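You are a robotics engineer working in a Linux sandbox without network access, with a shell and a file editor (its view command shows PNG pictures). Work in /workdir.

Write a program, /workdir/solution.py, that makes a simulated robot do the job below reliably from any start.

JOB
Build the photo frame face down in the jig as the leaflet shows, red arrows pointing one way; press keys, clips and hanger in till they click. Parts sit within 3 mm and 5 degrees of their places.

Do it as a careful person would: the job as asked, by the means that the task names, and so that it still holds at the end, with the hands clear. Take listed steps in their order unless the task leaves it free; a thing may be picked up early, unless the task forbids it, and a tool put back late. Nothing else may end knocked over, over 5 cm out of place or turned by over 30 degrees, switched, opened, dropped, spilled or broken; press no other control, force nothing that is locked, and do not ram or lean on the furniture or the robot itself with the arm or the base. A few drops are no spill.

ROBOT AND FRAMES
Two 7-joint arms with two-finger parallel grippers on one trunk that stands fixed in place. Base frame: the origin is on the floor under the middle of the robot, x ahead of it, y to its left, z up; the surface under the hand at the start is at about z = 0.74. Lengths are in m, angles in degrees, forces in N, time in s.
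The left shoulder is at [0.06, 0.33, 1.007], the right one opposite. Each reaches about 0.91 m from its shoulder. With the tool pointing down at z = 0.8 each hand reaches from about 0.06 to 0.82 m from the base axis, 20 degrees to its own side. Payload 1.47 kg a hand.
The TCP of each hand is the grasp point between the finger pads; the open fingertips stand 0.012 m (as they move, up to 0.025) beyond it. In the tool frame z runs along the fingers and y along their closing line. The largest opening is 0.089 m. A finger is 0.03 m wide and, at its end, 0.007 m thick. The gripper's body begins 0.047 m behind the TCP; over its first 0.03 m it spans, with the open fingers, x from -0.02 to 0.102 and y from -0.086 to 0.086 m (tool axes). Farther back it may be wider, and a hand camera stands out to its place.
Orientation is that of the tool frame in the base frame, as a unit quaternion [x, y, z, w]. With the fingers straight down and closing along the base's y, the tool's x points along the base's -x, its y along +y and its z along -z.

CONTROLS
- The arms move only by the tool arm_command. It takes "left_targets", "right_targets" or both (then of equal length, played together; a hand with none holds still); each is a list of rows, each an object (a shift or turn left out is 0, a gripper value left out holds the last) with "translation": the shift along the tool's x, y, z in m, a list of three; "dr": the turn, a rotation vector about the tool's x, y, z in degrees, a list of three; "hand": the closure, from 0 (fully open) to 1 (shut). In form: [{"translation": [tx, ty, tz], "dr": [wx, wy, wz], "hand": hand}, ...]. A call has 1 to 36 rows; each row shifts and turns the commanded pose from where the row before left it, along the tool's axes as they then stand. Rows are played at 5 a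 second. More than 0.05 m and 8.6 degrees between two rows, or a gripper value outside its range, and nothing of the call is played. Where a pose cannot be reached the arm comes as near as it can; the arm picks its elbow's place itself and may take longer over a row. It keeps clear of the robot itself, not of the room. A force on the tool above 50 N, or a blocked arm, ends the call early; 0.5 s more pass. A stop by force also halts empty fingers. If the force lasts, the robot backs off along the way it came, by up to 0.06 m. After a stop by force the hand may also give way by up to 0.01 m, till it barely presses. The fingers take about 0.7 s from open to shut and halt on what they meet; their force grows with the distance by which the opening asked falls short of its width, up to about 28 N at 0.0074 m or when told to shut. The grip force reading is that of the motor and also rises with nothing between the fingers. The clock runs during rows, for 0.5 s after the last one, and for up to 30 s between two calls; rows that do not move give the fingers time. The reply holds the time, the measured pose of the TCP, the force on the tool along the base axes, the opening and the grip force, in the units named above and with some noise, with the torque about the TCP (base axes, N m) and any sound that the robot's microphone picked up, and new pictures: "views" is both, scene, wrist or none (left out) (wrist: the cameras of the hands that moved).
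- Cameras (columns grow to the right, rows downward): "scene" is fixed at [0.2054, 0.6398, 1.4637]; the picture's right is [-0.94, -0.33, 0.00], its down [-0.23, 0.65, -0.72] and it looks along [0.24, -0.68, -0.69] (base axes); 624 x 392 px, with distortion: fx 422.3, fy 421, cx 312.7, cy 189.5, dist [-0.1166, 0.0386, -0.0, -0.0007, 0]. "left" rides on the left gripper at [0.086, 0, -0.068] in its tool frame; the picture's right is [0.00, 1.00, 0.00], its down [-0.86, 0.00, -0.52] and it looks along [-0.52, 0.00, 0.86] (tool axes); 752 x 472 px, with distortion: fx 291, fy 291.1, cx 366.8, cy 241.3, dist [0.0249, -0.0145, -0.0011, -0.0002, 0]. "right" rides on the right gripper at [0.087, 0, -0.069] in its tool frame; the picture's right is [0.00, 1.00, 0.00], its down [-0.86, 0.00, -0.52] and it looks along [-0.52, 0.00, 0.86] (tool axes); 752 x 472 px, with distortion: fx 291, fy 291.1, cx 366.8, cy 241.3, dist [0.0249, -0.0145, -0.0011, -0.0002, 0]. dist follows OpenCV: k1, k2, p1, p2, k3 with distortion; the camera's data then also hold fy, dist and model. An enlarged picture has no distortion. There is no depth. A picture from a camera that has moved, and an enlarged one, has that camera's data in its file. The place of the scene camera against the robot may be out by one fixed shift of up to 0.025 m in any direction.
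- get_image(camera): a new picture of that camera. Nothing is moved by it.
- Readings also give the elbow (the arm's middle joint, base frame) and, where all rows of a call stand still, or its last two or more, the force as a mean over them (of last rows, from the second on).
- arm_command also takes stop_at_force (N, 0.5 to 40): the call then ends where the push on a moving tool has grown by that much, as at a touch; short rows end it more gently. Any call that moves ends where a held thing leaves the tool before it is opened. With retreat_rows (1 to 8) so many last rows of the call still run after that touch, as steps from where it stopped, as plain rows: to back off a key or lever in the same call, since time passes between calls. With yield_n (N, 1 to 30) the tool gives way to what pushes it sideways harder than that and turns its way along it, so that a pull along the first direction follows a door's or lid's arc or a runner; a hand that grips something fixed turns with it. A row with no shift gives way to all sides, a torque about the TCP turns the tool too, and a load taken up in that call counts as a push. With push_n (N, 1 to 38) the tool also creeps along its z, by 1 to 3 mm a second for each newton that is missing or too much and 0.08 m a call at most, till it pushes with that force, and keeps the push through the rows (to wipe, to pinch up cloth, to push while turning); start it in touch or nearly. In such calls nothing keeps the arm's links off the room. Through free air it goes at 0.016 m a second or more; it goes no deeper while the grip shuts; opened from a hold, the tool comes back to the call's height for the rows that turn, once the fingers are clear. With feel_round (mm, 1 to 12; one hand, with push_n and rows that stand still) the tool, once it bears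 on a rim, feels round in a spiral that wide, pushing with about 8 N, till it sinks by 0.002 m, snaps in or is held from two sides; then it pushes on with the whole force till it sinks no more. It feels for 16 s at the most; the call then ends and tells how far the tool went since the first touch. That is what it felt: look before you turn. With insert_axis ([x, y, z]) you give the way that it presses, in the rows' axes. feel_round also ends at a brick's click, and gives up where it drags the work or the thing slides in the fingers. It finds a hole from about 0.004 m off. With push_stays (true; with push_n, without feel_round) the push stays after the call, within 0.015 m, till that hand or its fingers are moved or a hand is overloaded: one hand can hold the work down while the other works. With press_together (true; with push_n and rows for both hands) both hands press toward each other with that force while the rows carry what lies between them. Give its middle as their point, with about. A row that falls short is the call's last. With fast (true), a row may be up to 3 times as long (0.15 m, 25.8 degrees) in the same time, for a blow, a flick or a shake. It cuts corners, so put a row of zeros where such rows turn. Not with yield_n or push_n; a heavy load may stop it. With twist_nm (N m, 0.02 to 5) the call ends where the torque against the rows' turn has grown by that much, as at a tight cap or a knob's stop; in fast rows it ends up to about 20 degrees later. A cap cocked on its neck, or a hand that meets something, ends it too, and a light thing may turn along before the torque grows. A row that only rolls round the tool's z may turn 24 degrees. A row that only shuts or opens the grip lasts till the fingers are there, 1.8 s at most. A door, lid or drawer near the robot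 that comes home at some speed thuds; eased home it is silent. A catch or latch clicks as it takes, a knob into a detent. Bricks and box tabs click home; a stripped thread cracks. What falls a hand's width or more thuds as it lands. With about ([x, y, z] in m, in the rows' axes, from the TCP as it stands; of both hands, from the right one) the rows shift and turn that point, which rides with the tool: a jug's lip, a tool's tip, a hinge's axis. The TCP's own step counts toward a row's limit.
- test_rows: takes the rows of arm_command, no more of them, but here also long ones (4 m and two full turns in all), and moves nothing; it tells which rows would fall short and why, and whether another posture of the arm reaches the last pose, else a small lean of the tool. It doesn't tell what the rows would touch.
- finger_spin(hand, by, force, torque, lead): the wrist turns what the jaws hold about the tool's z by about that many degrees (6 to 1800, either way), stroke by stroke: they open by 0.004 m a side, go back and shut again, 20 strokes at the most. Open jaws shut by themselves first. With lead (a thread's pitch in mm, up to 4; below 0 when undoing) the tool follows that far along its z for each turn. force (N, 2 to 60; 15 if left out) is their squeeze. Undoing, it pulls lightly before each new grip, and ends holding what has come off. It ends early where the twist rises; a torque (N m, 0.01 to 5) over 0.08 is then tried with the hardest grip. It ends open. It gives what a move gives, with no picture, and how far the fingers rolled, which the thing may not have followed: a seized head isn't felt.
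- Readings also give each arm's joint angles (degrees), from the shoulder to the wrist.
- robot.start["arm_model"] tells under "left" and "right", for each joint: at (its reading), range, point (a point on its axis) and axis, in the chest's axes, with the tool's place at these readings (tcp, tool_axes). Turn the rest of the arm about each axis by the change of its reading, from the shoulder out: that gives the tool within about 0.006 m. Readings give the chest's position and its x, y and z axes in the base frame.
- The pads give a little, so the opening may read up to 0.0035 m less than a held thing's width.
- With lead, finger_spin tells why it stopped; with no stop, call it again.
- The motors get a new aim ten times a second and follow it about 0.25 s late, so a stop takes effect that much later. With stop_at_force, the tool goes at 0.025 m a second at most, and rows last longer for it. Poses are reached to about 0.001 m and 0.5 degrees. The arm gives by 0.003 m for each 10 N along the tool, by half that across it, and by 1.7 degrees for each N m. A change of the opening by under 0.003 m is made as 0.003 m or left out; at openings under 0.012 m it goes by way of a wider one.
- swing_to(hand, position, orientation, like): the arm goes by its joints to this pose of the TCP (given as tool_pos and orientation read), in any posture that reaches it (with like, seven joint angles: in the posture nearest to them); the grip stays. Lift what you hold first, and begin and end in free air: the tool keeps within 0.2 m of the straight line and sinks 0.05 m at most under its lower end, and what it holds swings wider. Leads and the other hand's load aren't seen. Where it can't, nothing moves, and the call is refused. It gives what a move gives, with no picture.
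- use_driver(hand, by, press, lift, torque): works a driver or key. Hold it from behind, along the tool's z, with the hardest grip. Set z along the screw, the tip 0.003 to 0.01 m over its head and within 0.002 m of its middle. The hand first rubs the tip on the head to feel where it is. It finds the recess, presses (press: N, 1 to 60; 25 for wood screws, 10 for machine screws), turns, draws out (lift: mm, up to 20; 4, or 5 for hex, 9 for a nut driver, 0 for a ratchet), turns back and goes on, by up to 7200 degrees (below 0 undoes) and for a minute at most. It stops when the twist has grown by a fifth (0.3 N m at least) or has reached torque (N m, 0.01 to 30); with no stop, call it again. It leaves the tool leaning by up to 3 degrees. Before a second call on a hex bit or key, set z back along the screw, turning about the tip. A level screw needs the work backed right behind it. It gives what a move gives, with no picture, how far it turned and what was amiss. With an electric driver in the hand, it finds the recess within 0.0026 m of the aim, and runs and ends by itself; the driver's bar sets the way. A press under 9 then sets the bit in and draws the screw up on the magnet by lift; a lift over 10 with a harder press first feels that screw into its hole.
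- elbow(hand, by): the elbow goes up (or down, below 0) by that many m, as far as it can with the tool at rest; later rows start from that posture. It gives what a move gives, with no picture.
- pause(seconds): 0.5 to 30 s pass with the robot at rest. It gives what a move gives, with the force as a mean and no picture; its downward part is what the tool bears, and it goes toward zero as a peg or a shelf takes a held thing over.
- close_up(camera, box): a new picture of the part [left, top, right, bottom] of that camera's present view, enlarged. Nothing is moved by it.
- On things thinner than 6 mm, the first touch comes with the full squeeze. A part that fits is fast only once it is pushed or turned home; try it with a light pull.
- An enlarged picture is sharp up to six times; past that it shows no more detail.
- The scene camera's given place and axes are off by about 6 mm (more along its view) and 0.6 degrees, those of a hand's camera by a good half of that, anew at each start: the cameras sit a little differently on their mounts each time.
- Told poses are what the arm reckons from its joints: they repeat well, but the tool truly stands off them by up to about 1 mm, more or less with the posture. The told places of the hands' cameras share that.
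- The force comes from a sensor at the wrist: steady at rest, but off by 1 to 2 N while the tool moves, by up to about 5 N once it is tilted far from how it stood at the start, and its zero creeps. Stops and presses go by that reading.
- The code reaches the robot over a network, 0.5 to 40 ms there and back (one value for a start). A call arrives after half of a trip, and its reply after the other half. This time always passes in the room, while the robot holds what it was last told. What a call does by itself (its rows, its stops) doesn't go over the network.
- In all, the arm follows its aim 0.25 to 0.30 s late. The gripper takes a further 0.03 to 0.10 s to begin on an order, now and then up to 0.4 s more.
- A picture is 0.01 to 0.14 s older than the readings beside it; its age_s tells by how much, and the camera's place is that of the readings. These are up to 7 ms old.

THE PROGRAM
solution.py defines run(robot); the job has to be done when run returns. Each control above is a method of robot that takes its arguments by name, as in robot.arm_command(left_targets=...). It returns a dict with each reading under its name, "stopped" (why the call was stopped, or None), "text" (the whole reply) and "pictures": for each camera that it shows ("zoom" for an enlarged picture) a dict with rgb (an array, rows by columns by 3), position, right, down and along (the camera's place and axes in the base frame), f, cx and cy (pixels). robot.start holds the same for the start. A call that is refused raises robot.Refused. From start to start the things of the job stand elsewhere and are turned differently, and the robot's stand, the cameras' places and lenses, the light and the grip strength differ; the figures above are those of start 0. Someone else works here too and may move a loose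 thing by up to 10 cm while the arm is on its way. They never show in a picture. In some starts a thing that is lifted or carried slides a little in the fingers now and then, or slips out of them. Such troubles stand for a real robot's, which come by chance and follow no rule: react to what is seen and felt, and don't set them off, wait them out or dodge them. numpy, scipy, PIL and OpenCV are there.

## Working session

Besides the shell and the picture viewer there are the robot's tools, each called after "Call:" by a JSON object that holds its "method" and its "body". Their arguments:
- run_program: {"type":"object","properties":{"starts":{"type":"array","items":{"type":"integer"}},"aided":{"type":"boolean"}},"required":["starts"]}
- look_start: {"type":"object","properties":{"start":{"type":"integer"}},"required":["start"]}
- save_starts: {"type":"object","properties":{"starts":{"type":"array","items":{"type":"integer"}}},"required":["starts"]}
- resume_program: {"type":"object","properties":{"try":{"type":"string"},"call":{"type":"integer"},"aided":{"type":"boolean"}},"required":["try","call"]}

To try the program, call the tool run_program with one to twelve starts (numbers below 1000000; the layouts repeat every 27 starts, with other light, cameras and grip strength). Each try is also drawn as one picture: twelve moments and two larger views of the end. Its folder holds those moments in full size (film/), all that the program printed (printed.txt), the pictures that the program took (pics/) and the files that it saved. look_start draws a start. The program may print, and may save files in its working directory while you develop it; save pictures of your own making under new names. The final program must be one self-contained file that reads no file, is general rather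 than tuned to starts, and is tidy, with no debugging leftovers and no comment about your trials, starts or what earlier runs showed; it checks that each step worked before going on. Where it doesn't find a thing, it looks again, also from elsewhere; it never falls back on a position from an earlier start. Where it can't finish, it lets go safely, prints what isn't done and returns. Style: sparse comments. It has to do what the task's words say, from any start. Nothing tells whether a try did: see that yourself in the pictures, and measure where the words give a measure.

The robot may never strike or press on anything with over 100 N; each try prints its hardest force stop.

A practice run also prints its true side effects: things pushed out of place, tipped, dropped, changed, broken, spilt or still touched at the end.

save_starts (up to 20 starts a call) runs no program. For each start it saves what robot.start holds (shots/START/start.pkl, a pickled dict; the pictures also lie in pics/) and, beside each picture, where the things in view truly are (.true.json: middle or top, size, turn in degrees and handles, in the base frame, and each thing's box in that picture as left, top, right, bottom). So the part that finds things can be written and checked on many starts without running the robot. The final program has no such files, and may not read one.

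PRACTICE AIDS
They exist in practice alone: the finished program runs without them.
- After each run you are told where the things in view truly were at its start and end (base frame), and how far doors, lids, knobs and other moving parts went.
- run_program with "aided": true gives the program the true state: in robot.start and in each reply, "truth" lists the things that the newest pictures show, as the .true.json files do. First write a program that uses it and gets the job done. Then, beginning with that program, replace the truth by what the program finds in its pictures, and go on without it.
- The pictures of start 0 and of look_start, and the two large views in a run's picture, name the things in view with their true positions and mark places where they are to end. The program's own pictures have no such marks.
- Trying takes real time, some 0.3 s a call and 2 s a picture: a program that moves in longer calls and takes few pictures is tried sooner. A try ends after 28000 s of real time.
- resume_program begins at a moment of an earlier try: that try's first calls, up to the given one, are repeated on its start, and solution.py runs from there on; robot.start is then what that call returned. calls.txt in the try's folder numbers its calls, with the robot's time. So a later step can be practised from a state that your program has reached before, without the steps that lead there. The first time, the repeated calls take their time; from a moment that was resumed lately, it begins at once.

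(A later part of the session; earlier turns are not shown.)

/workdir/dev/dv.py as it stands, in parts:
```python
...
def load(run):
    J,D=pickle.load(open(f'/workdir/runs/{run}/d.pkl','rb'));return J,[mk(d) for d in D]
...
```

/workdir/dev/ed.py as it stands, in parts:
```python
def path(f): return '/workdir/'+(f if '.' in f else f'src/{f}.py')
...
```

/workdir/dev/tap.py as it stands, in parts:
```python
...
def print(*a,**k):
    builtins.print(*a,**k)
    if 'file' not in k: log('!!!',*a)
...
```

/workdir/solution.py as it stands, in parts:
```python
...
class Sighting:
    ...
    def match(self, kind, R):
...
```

Call:
{"method": "run_program", "body": {"starts": [342,343,344,345,346,347,348,349,350,351,352,353]}}

```text
start 342: the program ran to its end; ended at 2510 s after 1432 calls; force stops 0; side effects: none; picture: runs/061_start342/film.png
truly, at the start (base frame, m): short frame rail middle [0.505, 0.205, 0.759], turned 0.0 degrees; long frame rail middle [0.505, 0.133, 0.759], turned 0.0 degrees; short frame rail middle [0.505, 0.277, 0.759], turned 0.0 degrees; long frame rail middle [0.479, 0.398, 0.759], turned 166.0 degrees; small glass pane middle [0.58, -0.247, 0.775], turned 0.0 degrees; mounted photo middle [0.45, -0.247, 0.775], turned 0.0 degrees; photo back middle [0.52, -0.402, 0.776], turned -90.0 degrees; bow tie key middle [0.386, 0.272, 0.755], turned -59.0 degrees; back clip middle [0.33, -0.148, 0.754], turned -27.0 degrees; bow tie key middle [0.325, 0.018, 0.755], turned -179.0 degrees; back clip middle [0.383, -0.157, 0.754], turned -168.0 degrees; bow tie key middle [0.36, 0.137, 0.755], turned 149.0 degrees; back clip middle [0.509, -0.336, 0.754], turned 178.0 degrees; bow tie key middle [0.304, 0.18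, 0.745], turned 105.0 degrees; back clip middle [0.318, -0.239, 0.754], turned 2.0 degrees; toothed brass hanger middle [0.435, -0.459, 0.754], turned -176.0 degrees
truly, at the end (base frame, m): short frame rail middle [0.585, -0.031, 0.768], turned -90.0 degrees; long frame rail middle [0.496, -0.095, 0.768], turned 180.0 degrees; short frame rail middle [0.407, -0.031, 0.768], turned 90.0 degrees; long frame rail middle [0.496, 0.033, 0.768], turned 0.0 degrees; small glass pane middle [0.496, -0.031, 0.771], turned 90.0 degrees; mounted photo middle [0.496, -0.03, 0.773], turned -90.0 degrees; photo back middle [0.495, -0.03, 0.776], turned -90.0 degrees; bow tie key middle [0.404, -0.098, 0.772], turned 0.0 degrees; back clip middle [0.496, -0.085, 0.78], turned 180.0 degrees; bow tie key middle [0.588, -0.098, 0.772], turned -90.0 degrees; back clip middle [0.496, 0.023, 0.78], turned -1.0 degrees; bow tie key middle [0.588, 0.036, 0.772], turned 180.0 degrees; back clip middle [0.575, -0.031, 0.78], turned -90.0 degrees; bow tie key middle [0.404, 0.036, 0.772], turned 90.0 degrees; back clip middle [0.417, -0.031, 0.78], turned 90.0 degrees; toothed brass hanger middle [0.545, -0.03, 0.779], turned -90.0 degrees
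Looking again: the long rail slipped out.
Looking again: the fingers did not close on the short rail.
Looking again: the key was the wrong way up.
Looking again: the clip has slid in the fingers.
Looking again: the clip slipped out.
Looking again: the clip slipped out.
Looking again: the clip slipped out.
The frame is built.

start 343: the program ran to its end; ended at 4351 s after 1960 calls; force stops 0; side effects: none; picture: runs/061_start343/film.png
truly, at the start (base frame, m): short frame rail middle [0.655, 0.255, 0.759], turned 0.0 degrees; long frame rail middle [0.655, 0.183, 0.759], turned 0.0 degrees; short frame rail middle [0.655, 0.327, 0.759], turned 0.0 degrees; long frame rail middle [0.655, 0.399, 0.759], turned 0.0 degrees; small glass pane middle [0.73, -0.197, 0.775], turned 0.0 degrees; mounted photo middle [0.6, -0.197, 0.775], turned 0.0 degrees; photo back middle [0.67, -0.352, 0.776], turned -90.0 degrees; bow tie key middle [0.478, 0.071, 0.755], turned 38.0 degrees; back clip middle [0.785, -0.105, 0.754], turned -67.0 degrees; bow tie key middle [0.694, 0.444, 0.755], turned 56.0 degrees; back clip middle [0.514, -0.323, 0.754], turned -123.0 degrees; bow tie key middle [0.451, 0.429, 0.745], turned -70.0 degrees; back clip middle [0.581, -0.372, 0.754], turned -20.0 degrees; bow tie key middle [0.539, 0.46, 0.746], turned -168.0 degrees; back clip middle [0.678, -0.293, 0.754], turned -111.0 degrees; toothed brass hanger middle [0.495, -0.4, 0.753], turned 119.0 degrees
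truly, at the end (base frame, m): short frame rail middle [0.734, 0.018, 0.768], turned -90.0 degrees; long frame rail middle [0.645, -0.046, 0.768], turned -180.0 degrees; short frame rail middle [0.556, 0.018, 0.768], turned 90.0 degrees; long frame rail middle [0.645, 0.082, 0.768], turned 0.0 degrees; small glass pane middle [0.644, 0.019, 0.771], turned 90.0 degrees; mounted photo middle [0.644, 0.017, 0.773], turned -90.0 degrees; photo back middle [0.645, 0.019, 0.776], turned -90.0 degrees; bow tie key middle [0.737, -0.049, 0.772], turned 90.0 degrees; back clip middle [0.817, -0.094, 0.745], turned -15.0 degrees; bow tie key middle [0.737, 0.085, 0.772], turned 0.0 degrees; back clip middle [0.645, 0.072, 0.78], turned 0.0 degrees; bow tie key middle [0.553, -0.049, 0.772], turned -1.0 degrees; back clip middle [0.724, 0.018, 0.78], turned -90.0 degrees; bow tie key middle [0.553, 0.085, 0.772], turned -90.0 degrees; back clip middle [0.645, -0.036, 0.78], turned 180.0 degrees; toothed brass hanger middle [0.495, -0.4, 0.753], turned 119.0 degrees
Looking again: the key was the wrong way up.
Looking again: the fingers did not close on the clip.
Looking again: the fingers did not close on the clip.
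Stopped: no clip is to be seen.
Not done: clip 4, hanger.

start 344: the program ran to its end; ended at 2298 s after 1278 calls; force stops 0; side effects: none; picture: runs/061_start344/film.png
truly, at the start (base frame, m): short frame rail middle [0.405, 0.205, 0.759], turned 0.0 degrees; long frame rail middle [0.405, 0.133, 0.759], turned 0.0 degrees; short frame rail middle [0.405, 0.277, 0.759], turned 0.0 degrees; long frame rail middle [0.475, 0.364, 0.759], turned -164.0 degrees; small glass pane middle [0.48, -0.247, 0.775], turned 0.0 degrees; mounted photo middle [0.35, -0.247, 0.775], turned 0.0 degrees; photo back middle [0.42, -0.402, 0.776], turned -90.0 degrees; bow tie key middle [0.32, 0.346, 0.755], turned -63.0 degrees; back clip middle [0.341, -0.472, 0.748], turned -92.0 degrees; bow tie key middle [0.189, 0.177, 0.745], turned -144.0 degrees; back clip middle [0.204, -0.068, 0.745], turned -58.0 degrees; bow tie key middle [0.296, 0.275, 0.755], turned -120.0 degrees; back clip middle [0.179, -0.433, 0.745], turned 69.0 degrees; bow tie key middle [0.444, 0.092, 0.755], turned -178.0 degrees; back clip middle [0.291, -0.399, 0.754], turned -143.0 degrees; toothed brass hanger middle [0.255, -0.412, 0.761], turned -90.0 degrees
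truly, at the end (base frame, m): short frame rail middle [0.485, -0.032, 0.768], turned -90.0 degrees; long frame rail middle [0.396, -0.096, 0.768], turned -180.0 degrees; short frame rail middle [0.306, -0.032, 0.768], turned 90.0 degrees; long frame rail middle [0.395, 0.032, 0.768], turned 0.0 degrees; small glass pane middle [0.395, -0.033, 0.771], turned 90.0 degrees; mounted photo middle [0.396, -0.032, 0.773], turned -90.0 degrees; photo back middle [0.397, -0.033, 0.776], turned -90.0 degrees; bow tie key middle [0.304, -0.1, 0.772], turned -179.0 degrees; back clip middle [0.396, -0.086, 0.78], turned -180.0 degrees; bow tie key middle [0.303, 0.035, 0.772], turned 90.0 degrees; back clip middle [0.395, 0.022, 0.78], turned 0.0 degrees; bow tie key middle [0.487, 0.035, 0.772], turned -1.0 degrees; back clip middle [0.316, -0.032, 0.78], turned 90.0 degrees; bow tie key middle [0.488, -0.099, 0.772], turned -90.0 degrees; back clip middle [0.475, -0.032, 0.78], turned -90.0 degrees; toothed brass hanger middle [0.447, -0.033, 0.779], turned -90.0 degrees
Looking again: the key was the wrong way up.
The frame is built.

start 345: the program ran to its end; ended at 1881 s after 1098 calls; force stops 0; side effects: none; picture: runs/061_start345/film.png
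truly, at the start (base frame, m): short frame rail middle [0.505, 0.205, 0.759], turned 0.0 degrees; long frame rail middle [0.505, 0.133, 0.759], turned 0.0 degrees; short frame rail middle [0.505, 0.277, 0.759], turned 0.0 degrees; long frame rail middle [0.477, 0.414, 0.752], turned -180.0 degrees; small glass pane middle [0.58, -0.247, 0.775], turned 0.0 degrees; mounted photo middle [0.45, -0.247, 0.775], turned 0.0 degrees; photo back middle [0.52, -0.402, 0.776], turned -90.0 degrees; bow tie key middle [0.322, 0.011, 0.755], turned 101.0 degrees; back clip middle [0.421, -0.336, 0.754], turned 32.0 degrees; bow tie key middle [0.305, 0.274, 0.746], turned 20.0 degrees; back clip middle [0.353, -0.173, 0.76], turned -8.0 degrees; bow tie key middle [0.349, 0.183, 0.755], turned -98.0 degrees; back clip middle [0.66, -0.315, 0.745], turned 118.0 degrees; bow tie key middle [0.63, 0.234, 0.755], turned 55.0 degrees; back clip middle [0.416, -0.452, 0.754], turned 34.0 degrees; toothed brass hanger middle [0.566, -0.151, 0.754], turned 5.0 degrees
truly, at the end (base frame, m): short frame rail middle [0.584, -0.032, 0.768], turned -90.0 degrees; long frame rail middle [0.495, 0.032, 0.768], turned 0.0 degrees; short frame rail middle [0.406, -0.032, 0.768], turned 90.0 degrees; long frame rail middle [0.495, -0.096, 0.768], turned 180.0 degrees; small glass pane middle [0.495, -0.033, 0.771], turned -90.0 degrees; mounted photo middle [0.494, -0.031, 0.773], turned -90.0 degrees; photo back middle [0.495, -0.033, 0.776], turned -90.0 degrees; bow tie key middle [0.587, -0.099, 0.772], turned -90.0 degrees; back clip middle [0.495, 0.022, 0.78], turned 0.0 degrees; bow tie key middle [0.403, 0.035, 0.772], turned 90.0 degrees; back clip middle [0.495, -0.086,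 0.78], turned -180.0 degrees; bow tie key middle [0.403, -0.099, 0.772], turned 0.0 degrees; back clip middle [0.574, -0.032, 0.78], turned -90.0 degrees; bow tie key middle [0.587, 0.035, 0.772], turned 0.0 degrees; back clip middle [0.416, -0.032, 0.78], turned 89.0 degrees; toothed brass hanger middle [0.545, -0.032, 0.779], turned -90.0 degrees
The frame is built.

start 346: the program ran to its end; ended at 2006 s after 1140 calls; force stops 0; side effects: none; picture: runs/061_start346/film.png
truly, at the start (base frame, m): short frame rail middle [0.655, 0.255, 0.759], turned 0.0 degrees; long frame rail middle [0.672, 0.177, 0.759], turned -16.0 degrees; short frame rail middle [0.655, 0.327, 0.759], turned 0.0 degrees; long frame rail middle [0.678, 0.4, 0.759], turned -6.0 degrees; small glass pane middle [0.73, -0.197, 0.775], turned 0.0 degrees; mounted photo middle [0.6, -0.197, 0.775], turned 0.0 degrees; photo back middle [0.67, -0.352, 0.776], turned -90.0 degrees; bow tie key middle [0.489, 0.36, 0.755], turned 80.0 degrees; back clip middle [0.54, -0.155, 0.754], turned 171.0 degrees; bow tie key middle [0.512, 0.166, 0.755], turned 27.0 degrees; back clip middle [0.458, -0.359, 0.75], turned -177.0 degrees; bow tie key middle [0.515, 0.46, 0.748], turned -163.0 degrees; back clip middle [0.441, -0.111, 0.745], turned 178.0 degrees; bow tie key middle [0.494, 0.216, 0.755], turned -7.0 degrees; toothed brass hanger middle [0.453, -0.059, 0.745], turned 81.0 degrees; keepsake button middle [0.483, 0.538, 0.75], turned -90.0 degrees
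truly, at the end (base frame, m): short frame rail middle [0.735, 0.018, 0.768], turned -90.0 degrees; long frame rail middle [0.645, -0.046, 0.768], turned 180.0 degrees; short frame rail middle [0.557, 0.018, 0.768], turned 90.0 degrees; long frame rail middle [0.646, 0.082, 0.768], turned 0.0 degrees; small glass pane middle [0.646, 0.019, 0.771], turned 90.0 degrees; mounted photo middle [0.646, 0.017, 0.773], turned -90.0 degrees; photo back middle [0.647, 0.018, 0.776], turned -90.0 degrees; bow tie key middle [0.553, -0.049, 0.772], turned -1.0 degrees; back clip middle [0.645, -0.036, 0.78], turned -180.0 degrees; bow tie key middle [0.738, -0.049, 0.772], turned 89.0 degrees; back clip middle [0.567, 0.018, 0.78], turned 89.0 degrees; bow tie key middle [0.554, 0.085, 0.772], turned -89.0 degrees; back clip middle [0.646, 0.072, 0.78], turned 0.0 degrees; bow tie key middle [0.738, 0.085, 0.772], turned 0.0 degrees; back clip middle [0.725, 0.018, 0.78], turned -90.0 degrees; toothed brass hanger middle [0.697, 0.018, 0.779], turned 90.0 degrees
Looking again: the clip slipped out.
The frame is built.

start 347: the program ran to its end; ended at 3040 s after 1592 calls; force stops 0; side effects: none; picture: runs/061_start347/film.png
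truly, at the start (base frame, m): short frame rail middle [0.455, 0.155, 0.759], turned 0.0 degrees; long frame rail middle [0.245, 0.013, 0.75], turned 90.0 degrees; short frame rail middle [0.501, 0.226, 0.759], turned 16.0 degrees; long frame rail middle [0.455, 0.299, 0.759], turned 0.0 degrees; small glass pane middle [0.53, -0.297, 0.775], turned 0.0 degrees; mounted photo middle [0.4, -0.297, 0.775], turned 0.0 degrees; photo back middle [0.47, -0.452, 0.776], turned -90.0 degrees; bow tie key middle [0.255, 0.288, 0.746], turned -69.0 degrees; back clip middle [0.618, -0.354, 0.745], turned -157.0 degrees; bow tie key middle [0.394, 0.07, 0.755], turned -149.0 degrees; back clip middle [0.322, -0.374, 0.761], turned 101.0 degrees; bow tie key middle [0.583, 0.102, 0.755], turned 16.0 degrees; back clip middle [0.469, -0.267, 0.754], turned -151.0 degrees; bow tie key middle [0.456, 0.092, 0.755], turned -91.0 degrees; back clip middle [0.553, -0.39, 0.754], turned -101.0 degrees; toothed brass hanger middle [0.374, -0.399, 0.754], turned -54.0 degrees
truly, at the end (base frame, m): short frame rail middle [0.529, -0.086, 0.768], turned -90.0 degrees; long frame rail middle [0.44, -0.15, 0.768], turned 180.0 degrees; short frame rail middle [0.351, -0.085, 0.768], turned 90.0 degrees; long frame rail middle [0.44, -0.021, 0.768], turned 0.0 degrees; small glass pane middle [0.44, -0.086, 0.771], turned 90.0 degrees; mounted photo middle [0.44, -0.085, 0.773], turned -90.0 degrees; photo back middle [0.441, -0.086, 0.776], turned -90.0 degrees; bow tie key middle [0.348, -0.018, 0.772], turned -90.0 degrees; back clip middle [0.519, -0.086, 0.78], turned -90.0 degrees; bow tie key middle [0.532, -0.019, 0.772], turned -179.0 degrees; back clip middle [0.44,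 -0.031, 0.78], turned 0.0 degrees; bow tie key middle [0.348, -0.152, 0.772], turned 180.0 degrees; back clip middle [0.44, -0.14, 0.78], turned 180.0 degrees; bow tie key middle [0.532, -0.153, 0.772], turned 88.0 degrees; back clip middle [0.361, -0.085, 0.78], turned 90.0 degrees; toothed brass hanger middle [0.491, -0.086, 0.779], turned 89.0 degrees
Looking again: the key was the wrong way up.
Looking again: the fingers did not close on the key.
Looking again: the key was the wrong way up.
Looking again: the clip was stuck.
Looking again: the clip slipped out.
The frame is built.

start 348: the program ran to its end; ended at 2184 s after 1257 calls; force stops 0; side effects: none; picture: runs/061_start348/film.png
truly, at the start (base frame, m): short frame rail middle [0.455, 0.105, 0.759], turned 0.0 degrees; long frame rail middle [0.503, 0.013, 0.759], turned -170.0 degrees; short frame rail middle [0.522, 0.184, 0.759], turned -176.0 degrees; long frame rail middle [0.585, 0.272, 0.759], turned 175.0 degrees; small glass pane middle [0.53, -0.347, 0.775], turned 0.0 degrees; mounted photo middle [0.4, -0.347, 0.775], turned 0.0 degrees; photo back middle [0.47, -0.502, 0.776], turned -90.0 degrees; bow tie key middle [0.25, 0.014, 0.745], turned -102.0 degrees; back clip middle [0.241, -0.484, 0.745], turned 88.0 degrees; bow tie key middle [0.337, 0.227, 0.755], turned 178.0 degrees; back clip middle [0.256, -0.023, 0.745], turned -19.0 degrees; bow tie key middle [0.295, 0.014, 0.755], turned 97.0 degrees; back clip middle [0.308, -0.555, 0.754], turned 91.0 degrees; bow tie key middle [0.349, 0.191, 0.755], turned -40.0 degrees; back clip middle [0.285, -0.46, 0.754], turned 60.0 degrees; toothed brass hanger middle [0.582, -0.473, 0.754], turned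 -69.0 degrees
truly, at the end (base frame, m): short frame rail middle [0.535, -0.131, 0.768], turned -90.0 degrees; long frame rail middle [0.445, -0.195, 0.768], turned 180.0 degrees; short frame rail middle [0.356, -0.131, 0.768], turned 90.0 degrees; long frame rail middle [0.445, -0.067, 0.768], turned 0.0 degrees; small glass pane middle [0.445, -0.132, 0.771], turned -90.0 degrees; mounted photo middle [0.445, -0.131, 0.773], turned -90.0 degrees; photo back middle [0.446, -0.132, 0.776], turned -91.0 degrees; bow tie key middle [0.353, -0.064, 0.772], turned -90.0 degrees; back clip middle [0.525, -0.131, 0.78], turned -90.0 degrees; bow tie key middle [0.353, -0.198, 0.772], turned 0.0 degrees; back clip middle [0.445, -0.185, 0.78], turned 180.0 degrees; bow tie key middle [0.538, -0.198, 0.772], turned 90.0 degrees; back clip middle [0.366, -0.131, 0.78], turned 90.0 degrees; bow tie key middle [0.537, -0.064, 0.772], turned -180.0 degrees; back clip middle [0.445, -0.077, 0.78], turned 0.0 degrees; toothed brass hanger middle [0.496, -0.132, 0.779], turned -91.0 degrees
Looking again: the key was the wrong way up.
The frame is built.

start 349: the program ran to its end; ended at 2422 s after 1390 calls; force stops 0; side effects: none; picture: runs/061_start349/film.png
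truly, at the start (base frame, m): short frame rail middle [0.555, 0.155, 0.759], turned 0.0 degrees; long frame rail middle [0.555, 0.083, 0.759], turned 0.0 degrees; short frame rail middle [0.555, 0.227, 0.759], turned 0.0 degrees; long frame rail middle [0.592, 0.354, 0.759], turned 134.0 degrees; small glass pane middle [0.63, -0.297, 0.775], turned 0.0 degrees; mounted photo middle [0.5, -0.297, 0.775], turned 0.0 degrees; photo back middle [0.57, -0.452, 0.776], turned -90.0 degrees; bow tie key middle [0.402, 0.117, 0.755], turned 67.0 degrees; back clip middle [0.334, -0.212, 0.745], turned -176.0 degrees; bow tie key middle [0.47, 0.281, 0.755], turned -1.0 degrees; back clip middle [0.357, -0.453, 0.745], turned -155.0 degrees; bow tie key middle [0.355, 0.147, 0.746], turned -127.0 degrees; back clip middle [0.368, -0.344, 0.754], turned 24.0 degrees; bow tie key middle [0.357, 0.362, 0.745], turned -105.0 degrees; back clip middle [0.445, -0.37, 0.754], turned -111.0 degrees; toothed brass hanger middle [0.483, -0.46, 0.754], turned 81.0 degrees
truly, at the end (base frame, m): short frame rail middle [0.635, -0.081, 0.768], turned -90.0 degrees; long frame rail middle [0.546, -0.145, 0.768], turned 180.0 degrees; short frame rail middle [0.457, -0.081, 0.768], turned 90.0 degrees; long frame rail middle [0.546, -0.017, 0.768], turned 0.0 degrees; small glass pane middle [0.547, -0.082, 0.771], turned 90.0 degrees; mounted photo middle [0.545, -0.08, 0.773], turned -90.0 degrees; photo back middle [0.547, -0.08, 0.776], turned -90.0 degrees; bow tie key middle [0.638, -0.148, 0.772], turned 91.0 degrees; back clip middle [0.546, -0.135, 0.78], turned -180.0 degrees; bow tie key middle [0.638, -0.014, 0.772], turned 0.0 degrees; back clip middle [0.467, -0.081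, 0.78], turned 90.0 degrees; bow tie key middle [0.454, -0.148, 0.772], turned 1.0 degrees; back clip middle [0.625, -0.081, 0.78], turned -91.0 degrees; bow tie key middle [0.454, -0.014, 0.772], turned 91.0 degrees; back clip middle [0.546, -0.027, 0.78], turned 0.0 degrees; toothed brass hanger middle [0.597, -0.081, 0.779], turned -89.0 degrees
Looking again: the fingers did not close on the short rail.
Looking again: the key slipped out.
Looking again: the key was the wrong way up.
Looking again: the clip slipped out.
The frame is built.

start 350: the program ran to its end; ended at 2482 s after 1423 calls; force stops 0; side effects: none; picture: runs/061_start350/film.png
truly, at the start (base frame, m): short frame rail middle [0.555, 0.155, 0.759], turned 0.0 degrees; long frame rail middle [0.555, 0.083, 0.759], turned 0.0 degrees; short frame rail middle [0.604, 0.246, 0.759], turned -162.0 degrees; long frame rail middle [0.508, 0.366, 0.755], turned 167.0 degrees; small glass pane middle [0.63, -0.297, 0.775], turned 0.0 degrees; mounted photo middle [0.5, -0.297, 0.775], turned 0.0 degrees; photo back middle [0.57, -0.452, 0.776], turned -90.0 degrees; bow tie key middle [0.381, 0.108, 0.755], turned -83.0 degrees; back clip middle [0.614, -0.209, 0.754], turned -71.0 degrees; bow tie key middle [0.495, 0.27, 0.755], turned 22.0 degrees; back clip middle [0.44, -0.267, 0.754], turned 162.0 degrees; bow tie key middle [0.354, 0.327, 0.746], turned 151.0 degrees; back clip middle [0.342, -0.433, 0.745], turned 159.0 degrees; bow tie key middle [0.451, 0.253, 0.755], turned 98.0 degrees; back clip middle [0.376, -0.066, 0.754], turned -6.0 degrees; toothed brass hanger middle [0.353, -0.246, 0.744], turned 66.0 degrees
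truly, at the end (base frame, m): short frame rail middle [0.634, -0.081, 0.768], turned -90.0 degrees; long frame rail middle [0.544, -0.016, 0.768], turned 0.0 degrees; short frame rail middle [0.455, -0.081, 0.768], turned 90.0 degrees; long frame rail middle [0.545, -0.145, 0.768], turned -180.0 degrees; mounted photo middle [0.543, -0.08, 0.773], turned -90.0 degrees; photo back middle [0.543, -0.08, 0.776], turned -90.0 degrees; bow tie key middle [0.637, -0.148, 0.772], turned -90.0 degrees; back clip middle [0.624, -0.081, 0.78], turned -90.0 degrees; bow tie key middle [0.636, -0.013, 0.772], turned 1.0 degrees; back clip middle [0.545, -0.135, 0.78], turned -180.0 degrees; bow tie key middle [0.452, -0.014, 0.772], turned 90.0 degrees; back clip middle [0.465, -0.081, 0.78], turned 90.0 degrees; bow tie key middle [0.453, -0.148, 0.772], turned 0.0 degrees; back clip middle [0.544, -0.026, 0.78], turned 0.0 degrees; toothed brass hanger middle [0.593, -0.08, 0.779], turned 90.0 degrees; keepsake plate middle [0.383, 0.538, 0.75], turned -90.0 degrees
Looking again: the clip slipped out.
Looking again: the clip does not go in.
Looking again: the clip slipped out.
Looking again: the clip slipped out.
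The frame is built.

start 351: the program ran to its end; ended at 1761 s after 1021 calls; force stops 0; side effects: none; picture: runs/061_start351/film.png
truly, at the start (base frame, m): short frame rail middle [0.555, 0.155, 0.759], turned 0.0 degrees; long frame rail middle [0.555, 0.083, 0.759], turned 0.0 degrees; short frame rail middle [0.555, 0.227, 0.759], turned 0.0 degrees; long frame rail middle [0.555, 0.299, 0.759], turned 0.0 degrees; small glass pane middle [0.63, -0.297, 0.775], turned 0.0 degrees; mounted photo middle [0.5, -0.297, 0.775], turned 0.0 degrees; photo back middle [0.57, -0.452, 0.776], turned -90.0 degrees; bow tie key middle [0.511, 0.342, 0.755], turned -149.0 degrees; back clip middle [0.334, 0.028, 0.745], turned 136.0 degrees; bow tie key middle [0.377, 0.052, 0.755], turned 134.0 degrees; back clip middle [0.334, -0.396, 0.745], turned -170.0 degrees; bow tie key middle [0.379, 0.261, 0.755], turned -180.0 degrees; back clip middle [0.426, -0.48, 0.754], turned 168.0 degrees; bow tie key middle [0.407, 0.323, 0.755], turned -90.0 degrees; back clip middle [0.485, -0.458, 0.754], turned -148.0 degrees; toothed brass hanger middle [0.663, -0.413, 0.754], turned 42.0 degrees
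truly, at the end (base frame, m): short frame rail middle [0.635, -0.082, 0.768], turned -90.0 degrees; long frame rail middle [0.546, -0.146, 0.768], turned -180.0 degrees; short frame rail middle [0.457, -0.082, 0.768], turned 90.0 degrees; long frame rail middle [0.546, -0.018, 0.768], turned 0.0 degrees; small glass pane middle [0.547, -0.082, 0.771], turned 90.0 degrees; mounted photo middle [0.547, -0.082, 0.773], turned -90.0 degrees; photo back middle [0.547, -0.083, 0.776], turned -90.0 degrees; bow tie key middle [0.454, -0.015, 0.772], turned -89.0 degrees; back clip middle [0.546, -0.136, 0.78], turned -180.0 degrees; bow tie key middle [0.638, -0.149, 0.772], turned 91.0 degrees; back clip middle [0.546, -0.028, 0.78], turned 0.0 degrees; bow tie key middle [0.638, -0.015, 0.772], turned 2.0 degrees; back clip middle [0.467, -0.082, 0.78], turned 90.0 degrees; bow tie key middle [0.454, -0.149, 0.772], turned -2.0 degrees; back clip middle [0.625, -0.082, 0.78], turned -90.0 degrees; toothed brass hanger middle [0.597, -0.083, 0.779], turned 90.0 degrees
The frame is built.

start 352: the program ran to its end; ended at 1728 s after 1044 calls; force stops 0; side effects: none; picture: runs/061_start352/film.png
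truly, at the start (base frame, m): short frame rail middle [0.505, 0.205, 0.759], turned 0.0 degrees; long frame rail middle [0.295, 0.081, 0.75], turned 90.0 degrees; short frame rail middle [0.505, 0.277, 0.759], turned 0.0 degrees; long frame rail middle [0.505, 0.349, 0.759], turned 0.0 degrees; small glass pane middle [0.58, -0.247, 0.775], turned 0.0 degrees; mounted photo middle [0.45, -0.247, 0.775], turned 0.0 degrees; photo back middle [0.52, -0.402, 0.776], turned -90.0 degrees; bow tie key middle [0.396, 0.255, 0.755], turned -106.0 degrees; back clip middle [0.292, -0.157, 0.745], turned -178.0 degrees; bow tie key middle [0.347, 0.412, 0.746], turned 49.0 degrees; back clip middle [0.614, -0.419, 0.754], turned 125.0 degrees; bow tie key middle [0.328, 0.291, 0.755], turned 20.0 degrees; back clip middle [0.608, -0.393, 0.754], turned -77.0 degrees; bow tie key middle [0.594, 0.395, 0.755], turned -54.0 degrees; back clip middle [0.574, -0.16, 0.754], turned 130.0 degrees; toothed brass hanger middle [0.513, -0.48, 0.748], turned 124.0 degrees
truly, at the end (base frame, m): short frame rail middle [0.584, -0.032, 0.768], turned -90.0 degrees; long frame rail middle [0.495, -0.097, 0.768], turned -180.0 degrees; short frame rail middle [0.406, -0.033, 0.768], turned 90.0 degrees; long frame rail middle [0.495, 0.032, 0.768], turned 0.0 degrees; small glass pane middle [0.496, -0.033, 0.771], turned 90.0 degrees; mounted photo middle [0.495, -0.032, 0.773], turned -90.0 degrees; photo back middle [0.495, -0.033, 0.776], turned -90.0 degrees; back clip middle [0.495, 0.022, 0.78], turned 0.0 degrees; bow tie key middle [0.403, 0.034, 0.772], turned 91.0 degrees; back clip middle [0.416, -0.033, 0.78], turned 90.0 degrees; bow tie key middle [0.403, -0.1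, 0.772], turned 179.0 degrees; back clip middle [0.574, -0.032, 0.78], turned -90.0 degrees; bow tie key middle [0.587, 0.035, 0.772], turned -179.0 degrees; back clip middle [0.495, -0.087, 0.78], turned -180.0 degrees; toothed brass hanger middle [0.545, -0.033, 0.779], turned -90.0 degrees; keepsake button middle [0.333, 0.488, 0.75], turned -90.0 degrees
The frame is built.

start 353: the program ran to its end; ended at 2272 s after 1254 calls; force stops 0; side effects: none; picture: runs/061_start353/film.png
truly, at the start (base frame, m): short frame rail middle [0.455, 0.155, 0.759], turned 0.0 degrees; long frame rail middle [0.455, 0.083, 0.759], turned 0.0 degrees; short frame rail middle [0.52, 0.218, 0.759], turned 173.0 degrees; long frame rail middle [0.412, 0.364, 0.759], turned 130.0 degrees; small glass pane middle [0.53, -0.297, 0.775], turned 0.0 degrees; mounted photo middle [0.4, -0.297, 0.775], turned 0.0 degrees; photo back middle [0.47, -0.452, 0.776], turned -90.0 degrees; bow tie key middle [0.336, 0.136, 0.755], turned -129.0 degrees; back clip middle [0.258, -0.034, 0.746], turned -180.0 degrees; bow tie key middle [0.267, 0.36, 0.745], turned -9.0 degrees; back clip middle [0.37, -0.451, 0.754], turned -58.0 degrees; bow tie key middle [0.253, 0.267, 0.746], turned 113.0 degrees; back clip middle [0.434, -0.208, 0.754], turned -96.0 degrees; bow tie key middle [0.337, 0.238, 0.755], turned 15.0 degrees; back clip middle [0.301, -0.452, 0.764], turned 20.0 degrees; toothed brass hanger middle [0.247, -0.205, 0.744], turned -125.0 degrees
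truly, at the end (base frame, m): short frame rail middle [0.533, -0.083, 0.768], turned -90.0 degrees; long frame rail middle [0.444, -0.147, 0.768], turned -180.0 degrees; short frame rail middle [0.355, -0.083, 0.768], turned 90.0 degrees; long frame rail middle [0.444, -0.018, 0.768], turned 0.0 degrees; small glass pane middle [0.444, -0.083, 0.771], turned 90.0 degrees; mounted photo middle [0.445, -0.082, 0.773], turned -90.0 degrees; photo back middle [0.444, -0.082, 0.776], turned -90.0 degrees; bow tie key middle [0.536, -0.15, 0.772], turned -90.0 degrees; back clip middle [0.444, -0.028, 0.78], turned 1.0 degrees; bow tie key middle [0.352, -0.016, 0.772], turned 92.0 degrees; back clip middle [0.523, -0.083, 0.78], turned -89.0 degrees; bow tie key middle [0.352, -0.15, 0.772], turned -180.0 degrees; back clip middle [0.444, -0.137, 0.78], turned -180.0 degrees; bow tie key middle [0.536, -0.015, 0.772], turned 179.0 degrees; back clip middle [0.365, -0.083, 0.78], turned 90.0 degrees; toothed brass hanger middle [0.494, -0.082, 0.779], turned 91.0 degrees
Looking again: the key slipped out.
The frame is built.
```

```bash
cd /workdir && md5sum solution.py final_candidate_2.py
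python3 - <<'E'
from PIL import Image, ImageDraw
import glob,os,re,json,numpy as np
fs=sorted(glob.glob('runs/061_start343/pics/*.png'),key=lambda p:int(re.match(r'\d+',os.path.basename(p)).group()))
hits=[]
for f in fs:
    d=json.load(open(f[:-4]+'.json'))
    for D in (np.array([.8,-.1,.75]),):
        q=D-np.array(d['position']); z=q@np.array(d['along'])
        if z<=0: continue
        u=d['cx']+d['f']*(q@np.array(d['right']))/z; v=d['cy']+d['f']*(q@np.array(d['down']))/z
        n=int(re.match(r'\d+',os.path.basename(f)).group())
        if 0<u<752 and 0<v<472 and n>900: hits.append((f,u,v,d['f']/z))
print(len(fs),[(os.path.basename(f)[:-4],round(s)) for f,u,v,s in hits])
hits=hits[:30]
m=Image.new('RGB',(6*315,5*198))
for i,(f,u,v,s) in enumerate(hits):
    im=Image.open(f).convert('RGB'); dr=ImageDraw.Draw(im); r=s*0.04; dr.ellipse((u-r,v-r,u+r,v+r),outline=(255,0,255),width=2); im.thumbnail((315,198)); ImageDraw.Draw(im).text((4,4),os.path.basename(f),fill=(255,255,0))
    m.paste(im,((i%6)*315,(i//6)*198))
m.save('/tmp/c343.png')
E
for d in runs/0[3-6]*_start*; do s=${d##*start}; if [ $((s%27)) = 19 ]; then echo "$d: $(grep -v '^calls' $d/printed.txt | tr '\n' ' ' | sed 's/Looking again: //g' | cut -c1-330)"; fi; done
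```

```text
826fac54209d8824ae14cef8981b555f  solution.py
826fac54209d8824ae14cef8981b555f  final_candidate_2.py
394 [('996_zoom', 9281), ('999_zoom', 9755), ('1012_zoom', 9526), ('1015_zoom', 9075), ('1018_zoom', 9556), ('1023_zoom', 9481), ('1026_zoom', 9810), ('1040_zoom', 9321), ('1043_zoom', 9531), ('1046_zoom', 9637), ('1049_zoom', 1670), ('1343_zoom', 1690), ('1356_zoom', 1772), ('1515_zoom', 1776), ('1518_zoom', 1607), ('1667_zoom', 1498), ('1673_zoom', 1801), ('1847_zoom', 1692), ('1860_zoom', 1777), ('1888_zoom', 1244), ('1955_zoom', 1665), ('1958_zoom', 1184)]
runs/032_start208: the key was the wrong way up. the clip slipped out. the fingers did not close on the clip. The frame is built. 
runs/038_start235: the key was the wrong way up. the fingers did not close on the clip. the fingers did not close on the clip. the hanger does not go in. The frame is built. 
runs/045_start19: 
runs/049_start289: the key was the wrong way up. the fingers did not close on the clip. The frame is built. 
runs/053_start316: the key was the wrong way up. the key was the wrong way up. the key was the wrong way up. the fingers did not close on the clip. the fingers did not close on the clip. The frame is built. 
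runs/061_start343: the key was the wrong way up. the fingers did not close on the clip. the fingers did not close on the clip. Stopped: no clip is to be seen. Not done: clip 4, hanger. 
```

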